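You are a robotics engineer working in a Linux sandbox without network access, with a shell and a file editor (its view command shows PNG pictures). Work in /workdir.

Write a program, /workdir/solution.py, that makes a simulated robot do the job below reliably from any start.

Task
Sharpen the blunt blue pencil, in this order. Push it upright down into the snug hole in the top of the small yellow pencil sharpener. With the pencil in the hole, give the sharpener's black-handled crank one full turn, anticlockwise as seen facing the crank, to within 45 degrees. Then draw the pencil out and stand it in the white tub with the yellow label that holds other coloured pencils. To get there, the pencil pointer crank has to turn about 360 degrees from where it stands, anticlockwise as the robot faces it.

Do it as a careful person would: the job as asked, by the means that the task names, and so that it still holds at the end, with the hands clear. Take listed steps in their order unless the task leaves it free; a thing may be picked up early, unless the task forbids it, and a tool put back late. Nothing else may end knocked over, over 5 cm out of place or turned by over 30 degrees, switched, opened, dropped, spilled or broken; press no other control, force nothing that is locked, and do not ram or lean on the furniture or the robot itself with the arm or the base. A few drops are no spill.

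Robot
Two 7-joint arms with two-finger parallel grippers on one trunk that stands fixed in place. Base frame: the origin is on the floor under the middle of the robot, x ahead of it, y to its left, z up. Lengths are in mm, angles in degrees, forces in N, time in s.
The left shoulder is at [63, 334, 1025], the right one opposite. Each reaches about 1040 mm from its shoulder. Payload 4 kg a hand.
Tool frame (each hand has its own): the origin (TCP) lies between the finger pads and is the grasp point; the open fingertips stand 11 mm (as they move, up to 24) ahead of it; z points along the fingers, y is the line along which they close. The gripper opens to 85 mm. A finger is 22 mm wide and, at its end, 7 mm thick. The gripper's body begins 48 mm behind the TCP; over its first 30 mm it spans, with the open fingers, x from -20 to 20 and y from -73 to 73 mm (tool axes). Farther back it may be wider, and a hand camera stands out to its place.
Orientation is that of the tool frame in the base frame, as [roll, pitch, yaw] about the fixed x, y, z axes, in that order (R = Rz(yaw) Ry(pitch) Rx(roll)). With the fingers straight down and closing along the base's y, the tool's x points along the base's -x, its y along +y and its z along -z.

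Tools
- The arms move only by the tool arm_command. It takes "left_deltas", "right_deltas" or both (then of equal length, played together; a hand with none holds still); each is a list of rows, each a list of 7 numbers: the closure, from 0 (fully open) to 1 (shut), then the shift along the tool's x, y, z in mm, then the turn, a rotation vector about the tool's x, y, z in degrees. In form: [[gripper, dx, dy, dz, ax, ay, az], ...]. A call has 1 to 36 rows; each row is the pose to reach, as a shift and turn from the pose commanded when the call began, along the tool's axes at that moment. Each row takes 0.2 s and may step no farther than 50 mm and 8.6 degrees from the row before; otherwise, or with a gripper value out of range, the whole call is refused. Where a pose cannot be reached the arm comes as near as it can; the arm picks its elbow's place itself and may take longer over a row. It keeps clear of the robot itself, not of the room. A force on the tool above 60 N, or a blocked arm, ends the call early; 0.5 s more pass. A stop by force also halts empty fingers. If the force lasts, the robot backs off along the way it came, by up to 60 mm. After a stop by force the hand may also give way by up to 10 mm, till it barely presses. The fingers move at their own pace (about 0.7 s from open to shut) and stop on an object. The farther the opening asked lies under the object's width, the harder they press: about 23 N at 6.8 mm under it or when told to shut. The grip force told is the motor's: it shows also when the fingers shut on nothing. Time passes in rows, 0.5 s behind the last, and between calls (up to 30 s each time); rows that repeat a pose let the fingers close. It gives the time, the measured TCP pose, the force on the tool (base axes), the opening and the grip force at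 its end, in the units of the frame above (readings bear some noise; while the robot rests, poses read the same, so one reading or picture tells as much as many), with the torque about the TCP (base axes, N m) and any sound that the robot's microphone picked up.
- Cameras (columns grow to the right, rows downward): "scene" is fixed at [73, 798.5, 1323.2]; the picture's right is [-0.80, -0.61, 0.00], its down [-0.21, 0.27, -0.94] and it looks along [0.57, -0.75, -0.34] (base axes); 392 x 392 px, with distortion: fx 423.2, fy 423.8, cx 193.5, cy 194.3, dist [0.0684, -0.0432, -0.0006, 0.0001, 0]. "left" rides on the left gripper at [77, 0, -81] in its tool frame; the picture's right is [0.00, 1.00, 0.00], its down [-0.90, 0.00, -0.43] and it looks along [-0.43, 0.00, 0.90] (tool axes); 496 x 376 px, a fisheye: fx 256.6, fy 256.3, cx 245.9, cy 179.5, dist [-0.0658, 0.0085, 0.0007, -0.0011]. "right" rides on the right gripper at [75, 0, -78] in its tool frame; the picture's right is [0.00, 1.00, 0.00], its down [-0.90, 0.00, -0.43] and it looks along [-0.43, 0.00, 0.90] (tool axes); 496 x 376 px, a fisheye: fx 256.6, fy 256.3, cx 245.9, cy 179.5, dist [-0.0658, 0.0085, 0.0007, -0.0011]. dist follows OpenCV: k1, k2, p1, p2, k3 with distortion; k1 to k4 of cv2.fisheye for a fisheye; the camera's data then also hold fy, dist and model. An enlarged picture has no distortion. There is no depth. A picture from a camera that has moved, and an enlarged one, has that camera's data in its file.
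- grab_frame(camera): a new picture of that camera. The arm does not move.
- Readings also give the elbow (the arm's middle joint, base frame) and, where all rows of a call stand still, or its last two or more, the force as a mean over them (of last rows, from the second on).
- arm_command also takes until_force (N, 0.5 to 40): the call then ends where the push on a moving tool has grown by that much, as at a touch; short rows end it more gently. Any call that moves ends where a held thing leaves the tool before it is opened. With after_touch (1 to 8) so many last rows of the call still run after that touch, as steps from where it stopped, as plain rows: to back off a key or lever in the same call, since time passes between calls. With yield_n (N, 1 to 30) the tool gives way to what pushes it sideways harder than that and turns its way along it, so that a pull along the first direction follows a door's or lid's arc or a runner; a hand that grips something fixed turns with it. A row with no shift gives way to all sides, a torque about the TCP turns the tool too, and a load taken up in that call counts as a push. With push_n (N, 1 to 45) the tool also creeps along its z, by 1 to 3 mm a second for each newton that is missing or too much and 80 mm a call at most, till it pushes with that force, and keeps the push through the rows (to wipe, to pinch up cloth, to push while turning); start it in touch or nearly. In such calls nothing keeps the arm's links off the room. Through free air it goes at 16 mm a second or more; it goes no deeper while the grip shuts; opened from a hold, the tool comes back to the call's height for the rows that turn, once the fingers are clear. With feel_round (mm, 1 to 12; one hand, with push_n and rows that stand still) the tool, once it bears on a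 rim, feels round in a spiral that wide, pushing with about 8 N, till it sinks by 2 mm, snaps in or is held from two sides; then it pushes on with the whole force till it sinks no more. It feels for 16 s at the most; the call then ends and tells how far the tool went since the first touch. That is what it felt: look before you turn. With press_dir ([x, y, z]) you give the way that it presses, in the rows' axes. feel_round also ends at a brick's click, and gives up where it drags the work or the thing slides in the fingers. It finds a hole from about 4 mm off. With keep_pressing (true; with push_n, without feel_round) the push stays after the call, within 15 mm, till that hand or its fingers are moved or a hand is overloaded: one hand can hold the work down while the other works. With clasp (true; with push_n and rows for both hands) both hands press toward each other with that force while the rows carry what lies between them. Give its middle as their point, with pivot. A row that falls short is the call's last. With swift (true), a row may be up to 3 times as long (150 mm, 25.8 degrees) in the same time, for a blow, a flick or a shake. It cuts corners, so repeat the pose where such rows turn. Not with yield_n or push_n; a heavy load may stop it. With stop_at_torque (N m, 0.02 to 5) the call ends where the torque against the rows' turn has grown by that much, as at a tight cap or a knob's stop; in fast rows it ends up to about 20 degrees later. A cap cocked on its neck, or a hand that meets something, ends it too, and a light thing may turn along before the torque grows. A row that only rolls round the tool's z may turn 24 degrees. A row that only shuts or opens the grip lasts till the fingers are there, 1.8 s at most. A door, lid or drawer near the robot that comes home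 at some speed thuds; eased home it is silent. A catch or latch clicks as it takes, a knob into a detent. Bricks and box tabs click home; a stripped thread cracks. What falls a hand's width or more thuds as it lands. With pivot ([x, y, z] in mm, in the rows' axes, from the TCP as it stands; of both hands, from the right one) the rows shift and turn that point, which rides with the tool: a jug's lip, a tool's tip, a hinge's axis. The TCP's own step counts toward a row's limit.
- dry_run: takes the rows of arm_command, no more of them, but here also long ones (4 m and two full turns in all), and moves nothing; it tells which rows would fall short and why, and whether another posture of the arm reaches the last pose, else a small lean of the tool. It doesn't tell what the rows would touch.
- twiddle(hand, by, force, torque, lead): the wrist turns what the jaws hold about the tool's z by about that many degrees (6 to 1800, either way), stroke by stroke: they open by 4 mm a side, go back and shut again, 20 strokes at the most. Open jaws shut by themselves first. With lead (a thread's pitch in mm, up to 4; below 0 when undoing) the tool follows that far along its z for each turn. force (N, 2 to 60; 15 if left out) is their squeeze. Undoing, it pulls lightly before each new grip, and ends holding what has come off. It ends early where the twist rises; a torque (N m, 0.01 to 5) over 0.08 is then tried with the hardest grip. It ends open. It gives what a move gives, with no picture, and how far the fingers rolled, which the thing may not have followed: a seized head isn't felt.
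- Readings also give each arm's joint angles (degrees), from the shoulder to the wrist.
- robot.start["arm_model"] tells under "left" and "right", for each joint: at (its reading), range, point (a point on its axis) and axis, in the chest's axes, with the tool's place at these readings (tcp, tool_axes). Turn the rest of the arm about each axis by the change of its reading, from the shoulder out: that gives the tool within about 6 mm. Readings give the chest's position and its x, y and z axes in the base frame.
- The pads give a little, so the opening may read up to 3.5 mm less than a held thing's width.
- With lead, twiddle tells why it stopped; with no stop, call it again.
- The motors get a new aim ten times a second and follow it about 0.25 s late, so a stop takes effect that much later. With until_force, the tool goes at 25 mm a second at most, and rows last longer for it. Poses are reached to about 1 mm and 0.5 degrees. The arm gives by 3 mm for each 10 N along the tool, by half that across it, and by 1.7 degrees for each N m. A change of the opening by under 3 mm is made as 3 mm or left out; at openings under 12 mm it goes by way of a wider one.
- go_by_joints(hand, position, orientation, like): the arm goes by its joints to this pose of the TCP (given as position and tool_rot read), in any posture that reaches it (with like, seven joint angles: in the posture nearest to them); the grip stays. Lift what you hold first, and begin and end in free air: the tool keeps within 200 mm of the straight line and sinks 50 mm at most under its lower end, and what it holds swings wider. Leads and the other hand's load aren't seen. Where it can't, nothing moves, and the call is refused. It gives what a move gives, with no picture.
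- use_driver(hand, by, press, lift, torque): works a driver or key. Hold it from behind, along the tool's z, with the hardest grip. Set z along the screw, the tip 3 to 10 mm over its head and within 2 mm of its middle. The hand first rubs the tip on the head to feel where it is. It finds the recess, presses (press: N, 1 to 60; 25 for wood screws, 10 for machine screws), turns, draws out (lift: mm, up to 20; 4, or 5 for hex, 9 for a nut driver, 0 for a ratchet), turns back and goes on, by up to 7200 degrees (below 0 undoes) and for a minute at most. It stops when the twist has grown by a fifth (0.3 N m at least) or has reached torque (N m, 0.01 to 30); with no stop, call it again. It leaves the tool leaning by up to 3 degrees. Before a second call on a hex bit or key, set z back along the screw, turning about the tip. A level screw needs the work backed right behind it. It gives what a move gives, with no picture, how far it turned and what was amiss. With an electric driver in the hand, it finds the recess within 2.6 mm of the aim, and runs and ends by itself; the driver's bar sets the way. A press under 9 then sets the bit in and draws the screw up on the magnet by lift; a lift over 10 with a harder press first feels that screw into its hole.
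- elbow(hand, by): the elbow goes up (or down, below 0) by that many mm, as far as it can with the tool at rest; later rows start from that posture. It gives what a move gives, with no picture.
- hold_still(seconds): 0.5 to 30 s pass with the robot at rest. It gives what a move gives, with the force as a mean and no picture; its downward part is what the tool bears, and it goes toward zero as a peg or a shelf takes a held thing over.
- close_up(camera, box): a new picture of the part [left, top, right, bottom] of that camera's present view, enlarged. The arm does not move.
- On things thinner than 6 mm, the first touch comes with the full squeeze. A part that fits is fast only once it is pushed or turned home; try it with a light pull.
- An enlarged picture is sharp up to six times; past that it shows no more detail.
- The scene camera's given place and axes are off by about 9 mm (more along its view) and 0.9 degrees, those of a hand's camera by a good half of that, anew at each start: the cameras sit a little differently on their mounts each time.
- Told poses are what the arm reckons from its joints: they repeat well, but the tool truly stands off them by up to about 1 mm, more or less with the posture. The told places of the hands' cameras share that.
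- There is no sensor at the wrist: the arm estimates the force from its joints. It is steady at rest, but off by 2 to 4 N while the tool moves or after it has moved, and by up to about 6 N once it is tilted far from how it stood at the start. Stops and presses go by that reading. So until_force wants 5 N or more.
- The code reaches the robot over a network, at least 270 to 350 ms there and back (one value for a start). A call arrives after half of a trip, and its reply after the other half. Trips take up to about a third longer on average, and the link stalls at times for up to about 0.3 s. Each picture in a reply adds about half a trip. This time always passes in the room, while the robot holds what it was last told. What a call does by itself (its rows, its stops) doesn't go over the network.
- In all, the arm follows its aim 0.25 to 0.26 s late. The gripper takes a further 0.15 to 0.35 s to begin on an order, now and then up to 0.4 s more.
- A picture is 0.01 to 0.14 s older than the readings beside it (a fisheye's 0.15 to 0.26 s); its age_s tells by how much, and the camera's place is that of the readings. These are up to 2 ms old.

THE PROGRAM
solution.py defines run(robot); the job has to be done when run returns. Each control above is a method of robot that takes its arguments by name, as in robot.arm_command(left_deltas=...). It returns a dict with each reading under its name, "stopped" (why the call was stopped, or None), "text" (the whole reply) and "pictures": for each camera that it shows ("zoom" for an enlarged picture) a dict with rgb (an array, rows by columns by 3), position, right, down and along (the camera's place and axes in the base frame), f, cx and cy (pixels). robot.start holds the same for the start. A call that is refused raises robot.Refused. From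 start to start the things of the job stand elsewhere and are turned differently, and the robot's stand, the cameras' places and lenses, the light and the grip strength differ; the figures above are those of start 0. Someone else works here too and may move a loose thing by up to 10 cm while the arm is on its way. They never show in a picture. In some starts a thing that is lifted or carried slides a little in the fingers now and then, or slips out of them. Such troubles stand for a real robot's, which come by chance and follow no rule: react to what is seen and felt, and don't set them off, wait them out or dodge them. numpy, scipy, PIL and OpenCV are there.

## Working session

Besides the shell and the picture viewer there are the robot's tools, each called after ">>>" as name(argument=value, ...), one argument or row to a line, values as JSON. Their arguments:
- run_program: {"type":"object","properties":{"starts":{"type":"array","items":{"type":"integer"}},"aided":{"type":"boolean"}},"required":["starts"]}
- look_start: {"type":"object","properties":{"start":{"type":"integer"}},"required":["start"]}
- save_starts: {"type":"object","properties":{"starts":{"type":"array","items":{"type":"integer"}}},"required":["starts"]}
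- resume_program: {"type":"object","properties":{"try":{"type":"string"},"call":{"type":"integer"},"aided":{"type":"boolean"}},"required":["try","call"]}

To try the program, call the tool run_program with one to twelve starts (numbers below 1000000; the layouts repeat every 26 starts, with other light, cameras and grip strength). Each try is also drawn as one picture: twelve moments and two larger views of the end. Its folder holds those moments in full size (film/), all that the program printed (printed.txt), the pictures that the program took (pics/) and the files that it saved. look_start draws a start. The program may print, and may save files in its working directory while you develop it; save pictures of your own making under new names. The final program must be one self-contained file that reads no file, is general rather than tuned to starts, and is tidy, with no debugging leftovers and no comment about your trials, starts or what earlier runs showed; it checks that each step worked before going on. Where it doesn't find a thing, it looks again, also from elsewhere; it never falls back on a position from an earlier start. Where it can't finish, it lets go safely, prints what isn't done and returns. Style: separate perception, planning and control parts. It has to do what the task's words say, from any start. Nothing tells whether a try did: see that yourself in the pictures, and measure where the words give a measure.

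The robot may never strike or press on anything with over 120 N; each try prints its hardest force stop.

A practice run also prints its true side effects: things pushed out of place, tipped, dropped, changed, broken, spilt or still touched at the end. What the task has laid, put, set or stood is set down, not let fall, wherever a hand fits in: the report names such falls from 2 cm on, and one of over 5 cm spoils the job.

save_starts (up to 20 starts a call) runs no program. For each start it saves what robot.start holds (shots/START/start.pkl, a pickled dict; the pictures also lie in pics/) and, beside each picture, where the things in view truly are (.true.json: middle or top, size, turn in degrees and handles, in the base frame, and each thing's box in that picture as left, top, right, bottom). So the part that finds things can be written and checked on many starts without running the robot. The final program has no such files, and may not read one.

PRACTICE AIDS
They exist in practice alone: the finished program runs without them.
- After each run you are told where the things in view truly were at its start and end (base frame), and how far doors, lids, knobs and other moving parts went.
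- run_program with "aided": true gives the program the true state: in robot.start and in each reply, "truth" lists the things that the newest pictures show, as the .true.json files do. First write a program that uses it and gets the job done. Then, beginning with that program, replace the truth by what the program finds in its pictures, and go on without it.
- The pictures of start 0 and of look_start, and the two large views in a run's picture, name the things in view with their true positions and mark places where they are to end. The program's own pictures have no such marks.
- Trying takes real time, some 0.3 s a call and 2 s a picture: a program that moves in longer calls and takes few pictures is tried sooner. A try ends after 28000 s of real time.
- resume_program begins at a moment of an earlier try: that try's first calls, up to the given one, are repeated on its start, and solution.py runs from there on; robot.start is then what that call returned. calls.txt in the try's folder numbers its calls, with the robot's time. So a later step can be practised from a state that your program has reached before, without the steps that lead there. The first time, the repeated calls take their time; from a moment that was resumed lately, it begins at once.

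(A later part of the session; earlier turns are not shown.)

>>> run_program(
  starts=[1,2,3,4,5,6,7,8],
  aided=true,
)

```text
start 1: the program ran to its end; ended at 311 s after 159 calls; force stops 0; side effects: none; picture: runs/013_start1/film.png
truly, at the start (base frame, mm): blunt pencil middle [700.0, 335.0, 783.0], turned 180.0 degrees; pencil pointer hole top [620.0, 0.0, 865.0], turned 180.0 degrees; pencil pointer crank middle [548.0, 0.0, 887.0], turned to 0.0 degrees (shut 0.0, open 360.0); table pencils top [583.0, -476.0, 784.0], turned -6.0 degrees
truly, at the end (base frame, mm): blunt pencil middle [560.0, -456.0, 861.0], turned -84.0 degrees; pencil pointer hole top [620.0, 0.0, 865.0], turned 180.0 degrees; pencil pointer crank middle [548.0, -1.0, 887.0], turned to 359.4 degrees (shut 0.0, open 360.0); table pencils top [582.0, -476.0, 784.0], turned -6.0 degrees; colored pencil middle [587.0, -433.0, 868.0], turned 174.0 degrees; colored pencil middle [558.0, -510.0, 863.0], turned -36.0 degrees; colored pencil middle [616.0, -501.0, 863.0], turned 54.0 degrees; colored pencil middle [599.0, -514.0, 861.0], turned 24.0 degrees; pencil tub middle [582.0, -476.0, 838.0], turned -6.0 degrees
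truly, parts that move: pencil pointer crank turns from 0 (shut) to 360 (open) degrees: 0 at the start, -0.5 to 359.4 on the way, 359.4 at the end; eyelet press lever turns from 0 (shut) to 65 (open) degrees: -0 at the start, -0 to -0 on the way, -0 at the end; eyelet press ram slides from 0 (shut) to 20 (open) mm: -0 at the start, -0 to -0 on the way, -0 at the end; seal embosser lever turns from 0 (shut) to 65 (open) degrees: -0 at the start, -0 to -0 on the way, -0 at the end

  178.9 tub [ 583.86 -476.53  895.16] [ 84.  87.  90. 228. 231. 234. 288. 291. 294. 297. 318. 321. 324. 327.] []
  178.9 TUB [ 583.86 -476.53  895.16] | true {'centre': [583.0, -476.0, 838.0], 'tilt': 0, 'foot_top_z': [780.0, 895.0]}
  178.9 plan to turn the crank 20 -13.38
  178.9 cranking right [528.22  -0.51 898.28] [ 0.77 -0.   -0.64]
  188.0 rebase [ 0.9  -0.26 -2.68]
  202.2 crank 44.75 25.9 [-1.2, 1.9, 1.3] [ 0.64 -0.32  0.12]
  208.4 crank 133.98 21.6 [-3.2, 3.5, 12.3] [-0.17  1.97  6.93]
  215.0 crank 223.2 26.4 [-0.2, 3.5, 2.6] [ 0.52 -0.03  0.86]
  220.9 crank 312.43 22.1 [-0.9, -2.7, -17.1] [-0.18 -2.92 -8.6 ]
  226.4 crank 362.0 26.4 [-0.7, 0.1, 3.0] [-0.12  0.35  0.02]
  246.6 HOLE [622.05  -0.89 905.2 ] | true {'top': [620.0, 0.0, 865.0]}
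  246.6 rod 261 262 [0.03 0.32] 0.0 131.0 6.5
  246.6 rod 250 257 [0.06 2.4 ] 0.0 129.0 6.2
  246.6 STANDING Rod(a=array([621.12,   1.87, 909.93]), b=array([ 616.08,    7.53, 1034.71])) | true {'centre': [617.0, 4.0, 950.0], 'tilt': 3, 'foot_top_z': [865.0, 1035.0]}
  246.6 crank rough 6 7.67
  246.6 rod 102 102 [-0.06  1.73] 0.0 54.0 19.7
  246.6 rod 109 110 [-0.05  1.34] 0.0 54.5 19.4
  246.6 crank [-0.07 -0.36] [ 0.07 -0.01 -0.08  0.02]
  246.6 CRANK -0.36 359.47 | true {'centre': [548.0, -1.0, 887.0], 'now': 359.4}
  257.9 width 7.2
  264.1 plan to stand the pencil in the tub 64 -42.28
  264.1 standing [ 590.79 -480.53  784.16] [-0.32  0.19  0.93] [ 0.04 -0.5  -0.87]
  271.6 rebase [1.68 0.45 2.04]
  272.9 stayed Spot(score=np.float32(1.2638581), at=array([ 585.47, -474.96,  895.16]))
  278.9 stayed Spot(score=np.float32(1.4965917), at=array([ 585.64, -475.39,  895.16]))
  287.4 stop right stopped in row 15 (right hand): the force on the tool changed by as much as was asked; the commanded pose now lies on the row's line, as far along as the tool got [ 591.7 -476.   946.9] [0.5, 1.8, 2.5]
  288.7 FLOOR True -0.06 | true {'centre': [592.0, -478.0, 869.0], 'tilt': 0, 'foot_top_z': [784.0, 954.0]}
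  288.7 stayed Spot(score=np.float32(1.3199738), at=array([ 584.1 , -475.33,  895.16]))
  303.9 spot spot_tub 2.43 [ 584.43 -476.27  895.16]
  303.9 circle [ 583.15 -476.57  895.16] 58.36 0.94
  303.9 tub [ 583.15 -476.57  895.16] [ 81.  84.  87.  90. 135. 138. 141. 144. 228. 231. 234. 288. 291. 294. 297. 318. 321. 324. 327.] [135. 138. 141. 144.]
  303.9 TUB [ 583.15 -476.57  895.16] | true {'centre': [582.0, -476.0, 838.0], 'tilt': 0, 'foot_top_z': [780.0, 895.0]}
The pencil is sharpened and stands in the tub.

start 2: the program ran to its end; ended at 328 s after 162 calls; force stops 0; side effects: none; picture: runs/013_start2/film.png
truly, at the start (base frame, mm): blunt pencil middle [750.0, 335.0, 783.0], turned 180.0 degrees; pencil pointer hole top [670.0, 0.0, 865.0], turned 180.0 degrees; pencil pointer crank middle [598.0, 0.0, 887.0], turned to 0.0 degrees (shut 0.0, open 360.0); table pencils top [615.0, -466.0, 784.0], turned 15.0 degrees; colored pencil middle [604.0, -425.0, 868.0], turned -165.0 degrees
truly, at the end (base frame, mm): blunt pencil middle [603.0, -472.0, 853.0], turned -28.0 degrees; pencil pointer hole top [670.0, 0.0, 865.0], turned 180.0 degrees; pencil pointer crank middle [598.0, 0.0, 887.0], turned to 360.8 degrees (shut 0.0, open 360.0); table pencils top [617.0, -467.0, 784.0], turned 15.0 degrees; colored pencil middle [606.0, -425.0, 868.0], turned -165.0 degrees; colored pencil middle [606.0, -507.0, 863.0], turned -15.0 degrees; colored pencil middle [657.0, -478.0, 863.0], turned 75.0 degrees; colored pencil middle [646.0, -496.0, 861.0], turned 45.0 degrees; pencil tub middle [617.0, -467.0, 838.0], turned 15.0 degrees
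truly, parts that move: pencil pointer crank turns from 0 (shut) to 360 (open) degrees: 0 at the start, -0.5 to 360.8 on the way, 360.8 at the end; eyelet press lever turns from 0 (shut) to 65 (open) degrees: -0 at the start, -0 to -0 on the way, -0 at the end; eyelet press ram slides from 0 (shut) to 20 (open) mm: -0 at the start, -0 to -0 on the way, -0 at the end; seal embosser lever turns from 0 (shut) to 65 (open) degrees: -0 at the start, -0 to -0 on the way, -0 at the end
6  894.59] [102. 105. 108. 111. 249. 252. 255. 309. 312. 315. 318. 342. 345. 348.] []
  195.0 TUB [ 614.65 -465.86  894.59] | true {'centre': [615.0, -466.0, 838.0], 'tilt': 0, 'foot_top_z': [780.0, 895.0]}
  195.0 plan to turn the crank 24 -13.38
  195.0 cranking right [577.79  -0.24 898.3 ] [ 0.77 -0.   -0.64]
  217.0 crank 44.6 26.0 [3.7, -1.7, -0.7] [-0.02 -0.38  0.6 ]
  223.0 crank 133.87 21.6 [0.5, 1.4, 8.6] [-0.72  1.26  7.19]
  229.2 crank 223.14 26.0 [3.7, 2.1, 1.1] [-0.46  0.67  0.84]
  235.3 crank 312.41 22.1 [3.0, 0.6, -16.5] [-1.25 -0.16 -1.06]
  239.9 crank 362.0 26.5 [3.3, -2.0, -0.8] [0.21 0.25 0.8 ]
  259.6 HOLE [671.62  -0.3  905.22] | true {'top': [670.0, 0.0, 865.0]}
  259.6 rod 255 255 [ 0.   -1.27] 0.0 127.5 6.9
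  259.6 rod 253 255 [ 0.   -0.73] 0.0 128.5 7.1
  259.6 STANDING Rod(a=array([672.86,  -0.08, 913.4 ]), b=array([ 672.73,   -0.1 , 1034.8 ])) | true {'centre': [671.0, -1.0, 950.0], 'tilt': 0, 'foot_top_z': [865.0, 1035.0]}
  259.6 crank rough 0 7.67
  259.6 rod 103 103 [-0.   -0.55] 0.0 54.5 19.8
  259.6 rod 111 111 [ 0.   -0.95] 0.0 55.0 19.4
  259.6 crank [-0.06  0.89] [ 0.22  0.13 -0.24 -0.14]
  259.6 CRANK 0.89 360.9 | true {'centre': [598.0, 0.0, 887.0], 'now': 360.8}
  271.1 width 8.1
  277.2 plan to stand the pencil in the tub 66 -49.17
  277.2 standing [ 622.6  -465.03  783.59] [-0.37 -0.04  0.93] [ 0.46  0.19 -0.87]
  284.6 stayed Spot(score=np.float32(1.4486172), at=array([ 615.44, -468.73,  894.59]))
  290.4 stayed Spot(score=np.float32(1.5816654), at=array([ 616.13, -467.89,  894.59]))
  298.5 stop right stopped in row 13 (right hand): the force on the tool changed by as much as was asked; the commanded pose now lies on the row's line, as far along as the tool got [ 618.3 -467.   946.8] [1.2, -1.0, -0.1]
  299.9 FLOOR True 0.41 | true {'centre': [620.0, -466.0, 869.0], 'tilt': 0, 'foot_top_z': [784.0, 954.0]}
  299.9 stayed Spot(score=np.float32(1.3148773), at=array([ 618.48, -465.04,  894.59]))
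  314.9 spot spot_tub 2.3 [ 617.32 -468.25  894.59]
  314.9 circle [ 616.66 -466.23  894.59] 58.42 0.93
  314.9 tub [ 616.66 -466.23  894.59] [102. 105. 108. 111. 192. 195. 198. 249. 252. 255. 309. 312. 315. 318. 342. 345. 348.] [189. 192. 195. 198.]
  314.9 TUB [ 616.66 -466.23  894.59] | true {'centre': [617.0, -467.0, 838.0], 'tilt': 0, 'foot_top_z': [780.0, 895.0]}
  321.9 JOINTS right [ 64.8   4.4  80.1  95.2 -11.6  60.   17.7] [-8.8   2.84  0.05 93.45 -4.37 59.04 10.29]
The pencil is sharpened and stands in the tub.

start 3: the program ran to its end; ended at 314 s after 155 calls; force stops 0; side effects: none; picture: runs/013_start3/film.png
truly, at the start (base frame, mm): blunt pencil middle [750.0, 385.0, 783.0], turned 180.0 degrees; pencil pointer hole top [670.0, 50.0, 865.0], turned 180.0 degrees; pencil pointer crank middle [598.0, 50.0, 887.0], turned to 0.0 degrees (shut 0.0, open 360.0); table pencils top [646.0, -446.0, 784.0], turned 90.0 degrees
truly, at the end (base frame, mm): blunt pencil middle [639.0, -435.0, 853.0], turned -10.0 degrees; pencil pointer hole top [670.0, 50.0, 865.0], turned 180.0 degrees; pencil pointer crank middle [598.0, 49.0, 887.0], turned to 359.3 degrees (shut 0.0, open 360.0); table pencils top [647.0, -448.0, 784.0], turned 90.0 degrees; colored pencil middle [604.0, -448.0, 868.0], turned -90.0 degrees; colored pencil middle [668.0, -411.0, 863.0], turned 150.0 degrees; colored pencil middle [683.0, -427.0, 861.0], turned 120.0 degrees; colored pencil middle [683.0, -468.0, 863.0], turned 60.0 degrees; pencil tub middle [647.0, -448.0, 838.0], turned 90.0 degrees
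truly, parts that move: pencil pointer crank turns from 0 (shut) to 360 (open) degrees: 0 at the start, -1.2 to 359.3 on the way, 359.3 at the end; eyelet press lever turns from 0 (shut) to 65 (open) degrees: -0 at the start, -0 to -0 on the way, -0 at the end; eyelet press ram slides from 0 (shut) to 20 (open) mm: -0 at the start, -0 to -0 on the way, -0 at the end; seal embosser lever turns from 0 (shut) to 65 (open) degrees: -0 at the start, -0 to -0 on the way, -0 at the end
648.49 -447.45  894.27]
  186.5 circle [ 646.78 -446.91  894.27] 58.48 0.96
  186.5 tub [ 646.78 -446.91  894.27] [ 27.  30.  33.  36.  57.  60.  63.  66. 177. 180. 183. 327. 330. 333.] []
  186.5 TUB [ 646.78 -446.91  894.27] | true {'centre': [646.0, -446.0, 838.0], 'tilt': 0, 'foot_top_z': [780.0, 895.0]}
  186.5 plan to turn the crank 23 -13.38
  186.5 cranking right [578.31  48.89 898.64] [ 0.77 -0.   -0.64]
  206.1 crank 44.7 25.9 [-0.7, -0.4, 3.2] [-0.44  0.4   0.06]
  211.9 crank 133.94 21.8 [-5.0, 3.1, 9.7] [-1.04  1.55  5.24]
  218.2 crank 223.18 25.9 [0.4, 4.8, 1.6] [-0.28  1.14  0.8 ]
  224.0 crank 312.42 21.8 [-3.7, -2.5, -10.4] [-0.48 -2.93 -7.94]
  229.6 crank 362.0 26.2 [-2.1, 1.1, 2.2] [-0.71  1.11 -0.04]
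  252.2 HOLE [672.14  48.81 905.56] | true {'top': [670.0, 50.0, 865.0]}
  252.2 rod 254 254 [ 0.   -1.73] 0.0 127.5 7.0
  252.2 rod 257 257 [ 0.   -1.13] 0.0 128.5 7.1
  252.2 STANDING Rod(a=array([673.86,  48.99, 913.42]), b=array([ 673.61,   48.82, 1035.39])) | true {'centre': [671.0, 50.0, 950.0], 'tilt': 0, 'foot_top_z': [865.0, 1035.0]}
  252.2 crank rough -6 7.5
  252.2 rod 101 101 [ 0.05 -0.8 ] 0.0 53.5 20.1
  252.2 rod 109 109 [ 0.05 -0.82] 0.0 54.5 19.8
  252.2 crank [-0.04 -0.9 ] [ 0.   -0.02 -0.    0.02]
  252.2 CRANK -0.9 359.2 | true {'centre': [598.0, 49.0, 887.0], 'now': 359.3}
  263.9 width 8.0
  270.0 plan to stand the pencil in the tub 92 -48.47
  270.0 standing [ 650.78 -453.83  783.27] [-0.19  0.32  0.93] [ 0.35 -0.36 -0.87]
  277.7 stayed Spot(score=np.float32(1.3269035), at=array([ 648.51, -445.78,  894.27]))
  283.5 stayed Spot(score=np.float32(1.4375631), at=array([ 649.08, -447.11,  894.27]))
  291.6 stop right stopped in row 13 (right hand): the force on the tool changed by as much as was asked; the commanded pose now lies on the row's line, as far along as the tool got [ 648.5 -450.1  947.6] [-1.8, 1.8, 2.3]
  292.9 FLOOR True 1.54 | true {'centre': [650.0, -452.0, 869.0], 'tilt': 0, 'foot_top_z': [784.0, 954.0]}
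  292.9 stayed Spot(score=np.float32(1.0892825), at=array([ 648.21, -444.88,  894.27]))
  307.1 spot spot_tub 2.35 [ 649.88 -447.85  894.27]
  307.1 circle [ 647.86 -448.12  894.27] 58.5 0.93
  307.1 tub [ 647.86 -448.12  894.27] [ 27.  30.  33.  36.  60.  63.  66. 117. 120. 123. 126. 177. 180. 183. 327. 330. 333.] [117. 120. 123. 126.]
  307.1 TUB [ 647.86 -448.12  894.27] | true {'centre': [647.0, -448.0, 838.0], 'tilt': 0, 'foot_top_z': [780.0, 895.0]}
The pencil is sharpened and stands in the tub.

start 4: the program ran to its end; ended at 885 s after 465 calls; force stops 0; side effects: none; picture: runs/013_start4/film.png
truly, at the start (base frame, mm): blunt pencil middle [750.0, 335.0, 783.0], turned 180.0 degrees; pencil pointer hole top [670.0, 0.0, 865.0], turned 180.0 degrees; pencil pointer crank middle [598.0, 0.0, 887.0], turned to 0.0 degrees (shut 0.0, open 360.0); table pencils top [698.0, -492.0, 784.0], turned -101.0 degrees
truly, at the end (base frame, mm): blunt pencil middle [700.0, -463.0, 862.0], turned -94.0 degrees; pencil pointer hole top [670.0, 0.0, 865.0], turned 180.0 degrees; pencil pointer crank middle [598.0, -1.0, 887.0], turned to 359.1 degrees (shut 0.0, open 360.0); table pencils top [698.0, -494.0, 784.0], turned -101.0 degrees; colored pencil middle [666.0, -467.0, 863.0], turned -131.0 degrees; colored pencil middle [659.0, -508.0, 861.0], turned -71.0 degrees; colored pencil middle [671.0, -526.0, 863.0], turned -41.0 degrees; colored pencil middle [740.0, -502.0, 868.0], turned 79.0 degrees; pencil tub middle [698.0, -494.0, 838.0], turned -101.0 degrees
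truly, parts that move: pencil pointer crank turns from 0 (shut) to 360 (open) degrees: 0 at the start, -1.9 to 359.1 on the way, 359.1 at the end; eyelet press lever turns from 0 (shut) to 65 (open) degrees: -0 at the start, -0 to -0 on the way, -0 at the end; eyelet press ram slides from 0 (shut) to 20 (open) mm: -0 at the start, -0 to -0 on the way, -0 at the end; seal embosser lever turns from 0 (shut) to 65 (open) degrees: -0 at the start, -0 to -0 on the way, -0 at the end
 -4.93] 0.0 23.5 20.3
  776.2 rod 106 107 [ 0.05 -3.33] 0.0 53.0 20.1
  776.2 crank [  0.55 -37.9 ] [ 0.65  0.19 -0.19 -0.39  0.2  -0.21]
  776.2 CRANK -37.9 322.1 | true {'centre': [598.0, -21.0, 880.0], 'now': 320.6}
  782.0 spot spot_tub 2.52 [ 695.92 -492.72  896.43]
  782.0 circle [ 695.28 -491.4   896.43] 58.12 0.93
  782.0 tub [ 695.28 -491.4   896.43] [138. 141. 144. 192. 195. 198. 201. 222. 225. 228. 231. 345. 348. 351.] []
  782.0 TUB [ 695.28 -491.4   896.43] | true {'centre': [698.0, -492.0, 838.0], 'tilt': 0, 'foot_top_z': [780.0, 895.0]}
  782.0 plan to turn the crank 36 -14.0
  782.0 cranking right [574.36 -28.45 898.11] [ 0.77  0.01 -0.64]
  801.9 crank 362.0 26.1 [0.9, -0.1, -1.2] [-1.68  0.84  0.89]
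  822.2 HOLE [667.92   0.08 905.02] | true {'top': [670.0, 0.0, 865.0]}
  822.2 rod 255 257 [-0.  -1.8] 0.0 128.5 6.9
  822.2 rod 258 258 [-0.   -0.43] 0.0 130.0 7.0
  822.2 STANDING Rod(a=array([669.58,   1.15, 911.84]), b=array([ 669.64,    0.94, 1035.55])) | true {'centre': [671.0, 0.0, 950.0], 'tilt': 0, 'foot_top_z': [865.0, 1035.0]}
  822.2 crank rough 0 7.67
  822.2 rod 105 105 [-0.    0.74] 0.0 55.5 20.1
  822.2 rod 110 110 [0.   0.15] 0.0 54.5 19.9
  822.2 crank [ 0.05 -0.54] [ 0.26  0.21 -0.29 -0.23]
  822.2 CRANK -0.54 359.45 | true {'centre': [598.0, -1.0, 887.0], 'now': 359.1}
  833.7 width 8.1
  839.8 plan to stand the pencil in the tub 79 -40.25
  839.8 standing [ 694.44 -499.36  785.43] [0.04 0.37 0.93] [ 0.28  0.41 -0.87]
  847.4 stayed Spot(score=np.float32(1.4762427), at=array([ 697.26, -491.96,  896.43]))
  853.3 stayed Spot(score=np.float32(1.79977), at=array([ 696.07, -491.35,  896.43]))
  861.5 stop right stopped in row 14 (right hand): the force on the tool changed by as much as was asked; the commanded pose now lies on the row's line, as far along as the tool got [ 691.  -502.7  948.5] [0.4, 0.9, 0.1]
  862.9 FLOOR True 0.28 | true {'centre': [694.0, -498.0, 869.0], 'tilt': 0, 'foot_top_z': [784.0, 954.0]}
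  862.9 stayed Spot(score=np.float32(1.7786051), at=array([ 698.98, -493.04,  896.43]))
  877.7 spot spot_tub 2.5 [ 697.36 -494.49  896.43]
  877.7 circle [ 695.78 -493.15  896.43] 58.06 0.93
  877.7 tub [ 695.78 -493.15  896.43] [ 81.  84.  87.  90.  93. 138. 141. 144. 192. 195. 198. 201. 222. 225. 228. 231. 345. 348. 351. 354.] [81. 84. 87. 90. 93.]
  877.7 TUB [ 695.78 -493.15  896.43] | true {'centre': [698.0, -494.0, 838.0], 'tilt': 0, 'foot_top_z': [780.0, 895.0]}
The pencil is sharpened and stands in the tub.

start 5: the program ran to its end; ended at 373 s after 254 calls; force stops 0; side effects: none; picture: runs/013_start5/film.png
truly, at the start (base frame, mm): blunt pencil middle [750.0, 285.0, 783.0], turned 180.0 degrees; pencil pointer hole top [670.0, -50.0, 865.0], turned 180.0 degrees; pencil pointer crank middle [598.0, -50.0, 887.0], turned to 0.0 degrees (shut 0.0, open 360.0); table pencils top [661.0, -415.0, 784.0], turned 56.0 degrees
truly, at the end (base frame, mm): blunt pencil middle [790.0, 19.0, 783.0], turned 55.0 degrees; pencil pointer hole top [670.0, -50.0, 865.0], turned 180.0 degrees; pencil pointer crank middle [598.0, -50.0, 887.0], turned to 0.0 degrees (shut 0.0, open 360.0); table pencils top [661.0, -415.0, 784.0], turned 56.0 degrees; colored pencil middle [625.0, -391.0, 868.0], turned -124.0 degrees; colored pencil middle [679.0, -453.0, 863.0], turned 26.0 degrees; colored pencil middle [699.0, -397.0, 863.0], turned 116.0 degrees; colored pencil middle [702.0, -418.0, 861.0], turned 86.0 degrees; pencil tub middle [661.0, -415.0, 838.0], turned 56.0 degrees
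truly, parts that move: pencil pointer crank turns from 0 (shut) to 360 (open) degrees: 0 at the start, 0 to 0 on the way, 0 at the end; eyelet press lever turns from 0 (shut) to 65 (open) degrees: -0 at the start, -0 to -0 on the way, -0 at the end; eyelet press ram slides from 0 (shut) to 20 (open) mm: -0 at the start, -0 to -0 on the way, -0 at the end; seal embosser lever turns from 0 (shut) to 65 (open) degrees: -0 at the start, -0 to -0 on the way, -0 at the end
5.82  894.98] | true {'centre': [661.0, -415.0, 838.0], 'tilt': 0, 'foot_top_z': [780.0, 895.0]}
  292.8 HOLE [671.82 -51.22 904.68] | true {'top': [670.0, -50.0, 865.0]}
  292.8 STANDING None | true {'centre': [790.0, 19.0, 783.0], 'tilt': 90, 'foot_top_z': [778.0, 789.0]}
  292.8 crank rough 6 8.0
  292.8 rod 71 75 [-0.06  1.47] 0.0 39.0 20.0
  292.8 rod 105 111 [-0.05  1.62] 0.0 54.5 19.9
  292.8 crank [-0.31 -0.68] [-0.18 -0.22  0.2   0.24]
  292.8 CRANK -0.68 0.0 | true {'centre': [598.0, -50.0, 887.0], 'now': 0.0}
  297.3 JOINTS right [-40.2   4.7 -34.2  92.3   0.   59.4   6.6] [-9.4   2.86 -0.61 93.46 -4.3  59.02 10.23]
Trouble: no clear way was found to pick up the pencil
  311.5 spot spot_tub 1.97 [ 662.29 -415.19  894.98]
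  311.5 circle [ 661.32 -415.73  894.98] 58.05 0.96
  311.5 tub [ 661.32 -415.73  894.98] [  0.  24.  27.  30. 144. 147. 150. 291. 294. 297. 354. 357.] []
  311.5 TUB [ 661.32 -415.73  894.98] | true {'centre': [661.0, -415.0, 838.0], 'tilt': 0, 'foot_top_z': [780.0, 895.0]}
  326.4 HOLE [671.82 -51.22 904.68] | true {'top': [670.0, -50.0, 865.0]}
  326.4 STANDING None | true {'centre': [790.0, 19.0, 783.0], 'tilt': 90, 'foot_top_z': [778.0, 789.0]}
  326.4 crank rough 6 7.83
  326.4 rod 102 103 [-0.06  1.69] 0.0 54.0 20.0
  326.4 rod 108 115 [-0.05  1.73] 0.0 54.5 19.9
  326.4 crank [-0.38 -1.01] [-0.13 -0.17  0.14  0.19]
  326.4 CRANK -1.01 -0.32 | true {'centre': [598.0, -50.0, 887.0], 'now': 0.0}
Trouble: no clear way was found to pick up the pencil
  341.5 spot spot_tub 2.01 [ 662.33 -415.56  894.98]
  341.5 circle [ 661.25 -415.45  894.98] 58.05 0.96
  341.5 tub [ 661.25 -415.45  894.98] [  0.  24.  27.  30. 144. 147. 150. 291. 294. 297. 354. 357.] []
  341.5 TUB [ 661.25 -415.45  894.98] | true {'centre': [661.0, -415.0, 838.0], 'tilt': 0, 'foot_top_z': [780.0, 895.0]}
  356.6 HOLE [671.82 -51.22 904.68] | true {'top': [670.0, -50.0, 865.0]}
  356.6 STANDING None | true {'centre': [790.0, 19.0, 783.0], 'tilt': 90, 'foot_top_z': [778.0, 789.0]}
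  356.6 crank rough 6 8.0
  356.6 rod 102 102 [-0.06  1.77] 0.0 54.0 20.05
  356.6 rod 109 116 [-0.05  1.38] 0.0 54.5 19.9
  356.6 crank [-0.36 -0.81] [ 0.08  0.01 -0.08 -0.01]
  356.6 CRANK -0.81 -0.13 | true {'centre': [598.0, -50.0, 887.0], 'now': 0.0}
  361.3 JOINTS right [-41.2   4.4 -35.1  92.9  -0.3  58.5   6.9] [-9.4   2.86 -0.61 93.46 -4.3  59.02 10.23]
Trouble: no clear way was found to pick up the pencil
Not done: sharpening the pencil and standing the pencil in the tub.

start 6: the program ran to its end; ended at 306 s after 158 calls; force stops 0; side effects: none; picture: runs/013_start6/film.png
truly, at the start (base frame, mm): blunt pencil middle [750.0, 335.0, 783.0], turned 180.0 degrees; pencil pointer hole top [670.0, 0.0, 865.0], turned 180.0 degrees; pencil pointer crank middle [598.0, 0.0, 887.0], turned to 0.0 degrees (shut 0.0, open 360.0)
truly, at the end (base frame, mm): blunt pencil middle [676.0, -299.0, 853.0], turned 30.0 degrees; pencil pointer hole top [670.0, 0.0, 865.0], turned 180.0 degrees; pencil pointer crank middle [598.0, 0.0, 887.0], turned to 360.2 degrees (shut 0.0, open 360.0); table pencils top [688.0, -289.0, 784.0], turned 82.0 degrees; colored pencil middle [646.0, -282.0, 868.0], turned -98.0 degrees; colored pencil middle [721.0, -314.0, 863.0], turned 52.0 degrees; colored pencil middle [714.0, -256.0, 863.0], turned 142.0 degrees; colored pencil middle [727.0, -273.0, 861.0], turned 112.0 degrees; pencil tub middle [688.0, -289.0, 838.0], turned 82.0 degrees
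truly, parts that move: pencil pointer crank turns from 0 (shut) to 360 (open) degrees: 0 at the start, -0.5 to 360.2 on the way, 360.2 at the end; eyelet press lever turns from 0 (shut) to 65 (open) degrees: -0 at the start, -0 to -0 on the way, -0 at the end; eyelet press ram slides from 0 (shut) to 20 (open) mm: -0 at the start, -0 to -0 on the way, -0 at the end; seal embosser lever turns from 0 (shut) to 65 (open) degrees: -0 at the start, -0 to -0 on the way, -0 at the end
 18.  21.  24.  27.  48.  51.  54.  57. 171. 174. 177. 315. 318. 321. 324.] []
  176.2 TUB [ 685.09 -290.49  895.51] | true {'centre': [687.0, -289.0, 838.0], 'tilt': 0, 'foot_top_z': [780.0, 895.0]}
  176.2 plan to turn the crank 20 -13.37
  176.2 cranking right [575.17  -1.85 897.55] [ 0.77  0.   -0.64]
  197.5 crank 44.38 26.0 [0.9, 0.3, -1.1] [0.23 1.52 1.75]
  203.4 crank 133.71 21.6 [-2.2, -0.3, 6.7] [-0.17  1.71  7.33]
  209.9 crank 223.04 26.5 [1.8, 2.6, 0.7] [0.83 2.04 1.99]
  215.8 crank 312.37 22.1 [-3.2, -1.7, -11.2] [-0.07 -0.66 -1.57]
  221.0 crank 362.0 26.5 [0.4, 1.1, -0.5] [0.33 2.16 1.45]
  240.2 HOLE [669.    -1.51 904.46] | true {'top': [670.0, 0.0, 865.0]}
  240.2 rod 255 255 [ 0.   -0.47] 0.0 127.5 6.9
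  240.2 rod 255 255 [-0.   -0.17] 0.0 127.5 7.1
  240.2 STANDING Rod(a=array([669.44,  -1.29, 912.44]), b=array([ 669.36,   -1.4 , 1034.18])) | true {'centre': [670.0, -1.0, 950.0], 'tilt': 0, 'foot_top_z': [865.0, 1035.0]}
  240.2 crank rough 0 7.5
  240.2 rod 100 100 [-0.    0.09] 0.0 53.0 19.9
  240.2 rod 110 110 [ 0.   -0.04] 0.0 54.5 19.55
  240.2 crank [ 0.02 -0.01] [ 0.06 -0.   -0.07  0.  ]
  240.2 CRANK -0.01 360.14 | true {'centre': [598.0, 0.0, 887.0], 'now': 360.2}
  251.1 width 8.1
  257.1 plan to stand the pencil in the tub 93 -49.17
  257.1 standing [ 689.09 -283.56  784.51] [-0.19 -0.32  0.93] [ 0.39  0.32 -0.87]
  262.9 stayed Spot(score=np.float32(1.4748584), at=array([ 685.43, -290.81,  895.51]))
  268.7 stayed Spot(score=np.float32(1.529544), at=array([ 685.77, -289.67,  895.51]))
  276.8 stop right stopped in row 14 (right hand): the force on the tool changed by as much as was asked; the commanded pose now lies on the row's line, as far along as the tool got [ 685.4 -286.3  948.1] [1.8, 1.8, -0.5]
  278.1 FLOOR True 0.8 | true {'centre': [689.0, -283.0, 869.0], 'tilt': 1, 'foot_top_z': [784.0, 954.0]}
  278.1 stayed Spot(score=np.float32(1.4985985), at=array([ 686.4 , -289.24,  895.51]))
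  292.4 spot spot_tub 2.38 [ 686.72 -289.66  895.51]
  292.4 circle [ 686.75 -289.86  895.51] 58.02 0.92
  292.4 tub [ 686.75 -289.86  895.51] [ 18.  21.  24.  27.  48.  51.  54.  57. 171. 174. 177. 225. 228. 231. 234. 315. 318. 321. 324.] [225. 228. 231. 234.]
  292.4 TUB [ 686.75 -289.86  895.51] | true {'centre': [688.0, -289.0, 838.0], 'tilt': 0, 'foot_top_z': [780.0, 895.0]}
  299.4 JOINTS right [ 65.9   5.2  82.5  95.2 -13.3  60.4  19.6] [-9.57  2.84 -0.8  93.48 -4.28 59.01 10.2 ]
The pencil is sharpened and stands in the tub.

start 7: the program ran to its end; ended at 292 s after 157 calls; force stops 0; side effects: none; picture: runs/013_start7/film.png
truly, at the start (base frame, mm): blunt pencil middle [700.0, 385.0, 783.0], turned 180.0 degrees; pencil pointer hole top [620.0, 50.0, 865.0], turned 180.0 degrees; pencil pointer crank middle [548.0, 50.0, 887.0], turned to 0.0 degrees (shut 0.0, open 360.0); colored pencil middle [575.0, -97.0, 868.0], turned -129.0 degrees; colored pencil middle [624.0, -163.0, 863.0], turned 21.0 degrees; colored pencil middle [648.0, -109.0, 863.0], turned 111.0 degrees; colored pencil middle [650.0, -131.0, 861.0], turned 81.0 degrees; pencil tub middle [609.0, -124.0, 838.0], turned 51.0 degrees; eyelet press lever middle [824.0, -11.0, 1026.0], turned to -0.0 degrees (shut 0.0, open 65.0)
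truly, at the end (base frame, mm): blunt pencil middle [584.0, -143.0, 862.0], turned 58.0 degrees; pencil pointer hole top [620.0, 50.0, 865.0], turned 180.0 degrees; pencil pointer crank middle [548.0, 49.0, 887.0], turned to 358.6 degrees (shut 0.0, open 360.0); table pencils top [609.0, -123.0, 784.0], turned 51.0 degrees; colored pencil middle [624.0, -162.0, 863.0], turned 21.0 degrees; colored pencil middle [650.0, -129.0, 861.0], turned 81.0 degrees; colored pencil middle [575.0, -96.0, 868.0], turned -129.0 degrees; colored pencil middle [648.0, -108.0, 863.0], turned 111.0 degrees; pencil tub middle [609.0, -123.0, 838.0], turned 51.0 degrees
truly, parts that move: pencil pointer crank turns from 0 (shut) to 360 (open) degrees: 0 at the start, -1.7 to 358.6 on the way, 358.6 at the end; eyelet press lever turns from 0 (shut) to 65 (open) degrees: -0 at the start, -0 to -0 on the way, -0 at the end; eyelet press ram slides from 0 (shut) to 20 (open) mm: -0 at the start, -0 to -0 on the way, -0 at the end; seal embosser lever turns from 0 (shut) to 65 (open) degrees: -0 at the start, -0 to -0 on the way, -0 at the end
ub 2.57 [ 607.72 -125.78  895.94]
  174.8 circle [ 605.78 -124.91  895.94] 58.2 0.97
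  174.8 tub [ 605.78 -124.91  895.94] [ 18.  21.  24. 141. 144. 147. 285. 288. 291. 294. 345. 348. 351. 354.] []
  174.8 TUB [ 605.78 -124.91  895.94] | true {'centre': [609.0, -124.0, 838.0], 'tilt': 0, 'foot_top_z': [780.0, 895.0]}
  174.8 plan to turn the crank 14 -13.37
  174.8 cranking right [524.08  49.42 898.38] [ 0.77  0.   -0.64]
  192.3 crank 44.63 26.0 [-1.2, -1.6, -1.7] [ 0.92 -0.4  -0.68]
  198.2 crank 133.89 21.6 [-4.0, 1.5, 2.4] [0.52 2.62 2.5 ]
  204.7 crank 223.15 26.4 [-1.0, 0.6, -2.1] [ 1.23 -0.68 -0.04]
  210.5 crank 312.41 22.0 [-0.3, 1.4, -11.7] [ 1.02  0.12 -4.4 ]
  215.1 crank 362.0 26.8 [-1.5, -1.6, 0.1] [ 0.92 -0.09 -0.18]
  233.1 HOLE [617.91  49.96 905.3 ] | true {'top': [620.0, 50.0, 865.0]}
  233.1 rod 255 255 [ 0.01 -0.56] 0.0 127.5 7.2
  233.1 rod 257 257 [0.   0.87] 0.0 130.0 6.8
  233.1 STANDING Rod(a=array([618.21,  51.51, 911.84]), b=array([ 617.45,   51.51, 1035.66])) | true {'centre': [620.0, 50.0, 950.0], 'tilt': 0, 'foot_top_z': [865.0, 1035.0]}
  233.1 crank rough -6 7.17
  233.1 rod 101 101 [0.05 0.91] 0.0 53.5 20.1
  233.1 rod 109 110 [ 0.05 -0.75] 0.0 54.5 20.2
  233.1 crank [ 0.22 -1.74] [ 0.76  0.66 -0.8  -0.77]
  233.1 CRANK -1.74 358.58 | true {'centre': [548.0, 49.0, 887.0], 'now': 358.6}
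  244.8 width 6.8
  250.8 plan to stand the pencil in the tub 69 -49.17
  250.8 standing [ 612.25 -120.2   784.94] [-0.3  -0.22  0.93] [ 0.28  0.42 -0.87]
  255.1 stayed Spot(score=np.float32(1.4829676), at=array([ 607.43, -125.93,  895.94]))
  260.8 stayed Spot(score=np.float32(1.7326508), at=array([ 608.81, -123.74,  895.94]))
  269.0 stop right stopped in row 14 (right hand): the force on the tool changed by as much as was asked; the commanded pose now lies on the row's line, as far along as the tool got [ 611.6 -124.2  948. ] [-0.3, 0.7, 1.3]
  270.3 FLOOR True 0.26 | true {'centre': [615.0, -122.0, 869.0], 'tilt': 1, 'foot_top_z': [784.0, 954.0]}
  270.3 stayed Spot(score=np.float32(1.5321572), at=array([ 606.64, -125.31,  895.94]))
  284.8 spot spot_tub 2.42 [ 607.64 -123.6   895.94]
  284.8 circle [ 605.83 -123.39  895.94] 58.15 0.93
  284.8 tub [ 605.83 -123.39  895.94] [ 18.  21.  24. 141. 144. 147. 216. 219. 222. 285. 288. 291. 345. 348. 351. 354.] [216. 219. 222.]
  284.8 TUB [ 605.83 -123.39  895.94] | true {'centre': [609.0, -123.0, 838.0], 'tilt': 0, 'foot_top_z': [780.0, 895.0]}
The pencil is sharpened and stands in the tub.

start 8: the program ran to its end; ended at 294 s after 150 calls; force stops 0; side effects: none; picture: runs/013_start8/film.png
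truly, at the start (base frame, mm): blunt pencil middle [700.0, 335.0, 783.0], turned 180.0 degrees; pencil pointer hole top [620.0, 0.0, 865.0], turned 180.0 degrees; pencil pointer crank middle [548.0, 0.0, 887.0], turned to 0.0 degrees (shut 0.0, open 360.0); table pencils top [572.0, -284.0, 784.0], turned -30.0 degrees; colored pencil middle [536.0, -305.0, 863.0], turned -60.0 degrees; colored pencil middle [593.0, -247.0, 868.0], turned 150.0 degrees; colored pencil middle [572.0, -326.0, 861.0], turned 0.0 degrees; colored pencil middle [593.0, -320.0, 863.0], turned 30.0 degrees; pencil tub middle [572.0, -284.0, 838.0], turned -30.0 degrees
truly, at the end (base frame, mm): blunt pencil middle [553.0, -262.0, 862.0], turned -61.0 degrees; pencil pointer hole top [620.0, 0.0, 865.0], turned 180.0 degrees; pencil pointer crank middle [548.0, -1.0, 887.0], turned to 359.1 degrees (shut 0.0, open 360.0); table pencils top [574.0, -284.0, 784.0], turned -30.0 degrees; colored pencil middle [538.0, -305.0, 863.0], turned -60.0 degrees; colored pencil middle [574.0, -326.0, 861.0], turned 0.0 degrees; colored pencil middle [595.0, -321.0, 863.0], turned 30.0 degrees; colored pencil middle [595.0, -247.0, 868.0], turned 150.0 degrees; pencil tub middle [574.0, -284.0, 838.0], turned -30.0 degrees
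truly, parts that move: pencil pointer crank turns from 0 (shut) to 360 (open) degrees: 0 at the start, -1.1 to 359.1 on the way, 359.1 at the end; eyelet press lever turns from 0 (shut) to 65 (open) degrees: -0 at the start, -0 to -0 on the way, -0 at the end; eyelet press ram slides from 0 (shut) to 20 (open) mm: -0 at the start, -0 to -0 on the way, -0 at the end; seal embosser lever turns from 0 (shut) to 65 (open) degrees: -0 at the start, -0 to -0 on the way, -0 at the end
.8 circle [ 570.18 -283.95  894.61] 58.32 0.93
  168.8 tub [ 570.18 -283.95  894.61] [ 57.  60.  63.  66. 204. 207. 210. 213. 261. 264. 267. 270. 273. 294. 297. 300. 303.] []
  168.8 TUB [ 570.18 -283.95  894.61] | true {'centre': [572.0, -284.0, 838.0], 'tilt': 0, 'foot_top_z': [780.0, 895.0]}
  168.8 plan to turn the crank 20 -13.37
  168.8 cranking right [525.19  -0.35 898.61] [ 0.77  0.   -0.64]
  189.2 crank 44.33 26.0 [0.0, -1.2, 0.1] [ 0.78 -0.48 -1.21]
  195.3 crank 133.67 21.6 [-1.3, 6.7, 12.1] [0.09 2.25 5.9 ]
  202.4 crank 223.02 26.0 [0.1, 4.9, 1.4] [ 0.35 -0.71 -0.27]
  208.3 crank 312.36 21.6 [-3.3, -0.9, -19.3] [ -1.26  -3.89 -10.  ]
  213.4 crank 362.0 26.0 [0.6, -0.7, -0.7] [-0.08  0.01 -1.81]
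  233.4 HOLE [619.02   0.18 905.53] | true {'top': [620.0, 0.0, 865.0]}
  233.4 rod 254 254 [ 0.   -0.28] 0.0 127.5 6.8
  233.4 rod 255 255 [ 0.   -0.05] 0.0 128.0 7.0
  233.4 STANDING Rod(a=array([619.26,   0.37, 913.35]), b=array([ 618.99,    0.66, 1035.15])) | true {'centre': [620.0, 0.0, 950.0], 'tilt': 0, 'foot_top_z': [865.0, 1035.0]}
  233.4 crank rough 0 7.5
  233.4 rod 104 104 [0.   1.06] 0.0 55.0 20.0
  233.4 rod 110 110 [0.   0.86] 0.0 54.5 19.6
  233.4 crank [ 0.08 -1.17] [ 0.05 -0.01 -0.06  0.01]
  233.4 CRANK -1.17 358.89 | true {'centre': [548.0, -1.0, 887.0], 'now': 359.1}
  244.9 width 8.0
  251.1 plan to stand the pencil in the tub 76 -49.17
  251.1 standing [ 574.89 -290.42  783.61] [-0.22  0.3   0.93] [ 0.44 -0.24 -0.87]
  257.1 stayed Spot(score=np.float32(1.4310157), at=array([ 567.78, -283.91,  894.61]))
  263.1 stayed Spot(score=np.float32(1.4506499), at=array([ 569.95, -283.94,  894.61]))
  271.5 stop right stopped in row 14 (right hand): the force on the tool changed by as much as was asked; the commanded pose now lies on the row's line, as far along as the tool got [ 570.  -288.4  945.5] [0.5, -0.2, 0.0]
  272.9 FLOOR True -0.91 | true {'centre': [574.0, -291.0, 869.0], 'tilt': 1, 'foot_top_z': [784.0, 954.0]}
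  272.9 stayed Spot(score=np.float32(1.3777531), at=array([ 570.23, -284.56,  894.61]))
  287.5 spot spot_tub 2.32 [ 573.31 -282.75  894.61]
  287.5 circle [ 572.53 -284.01  894.61] 58.33 0.93
  287.5 tub [ 572.53 -284.01  894.61] [ 60.  63.  66. 129. 132. 135. 138. 204. 207. 210. 213. 261. 264. 267. 270. 273. 294. 297. 300. 303.] [129. 132. 135. 138.]
  287.5 TUB [ 572.53 -284.01  894.61] | true {'centre': [574.0, -284.0, 838.0], 'tilt': 0, 'foot_top_z': [780.0, 895.0]}
The pencil is sharpened and stands in the tub.
```

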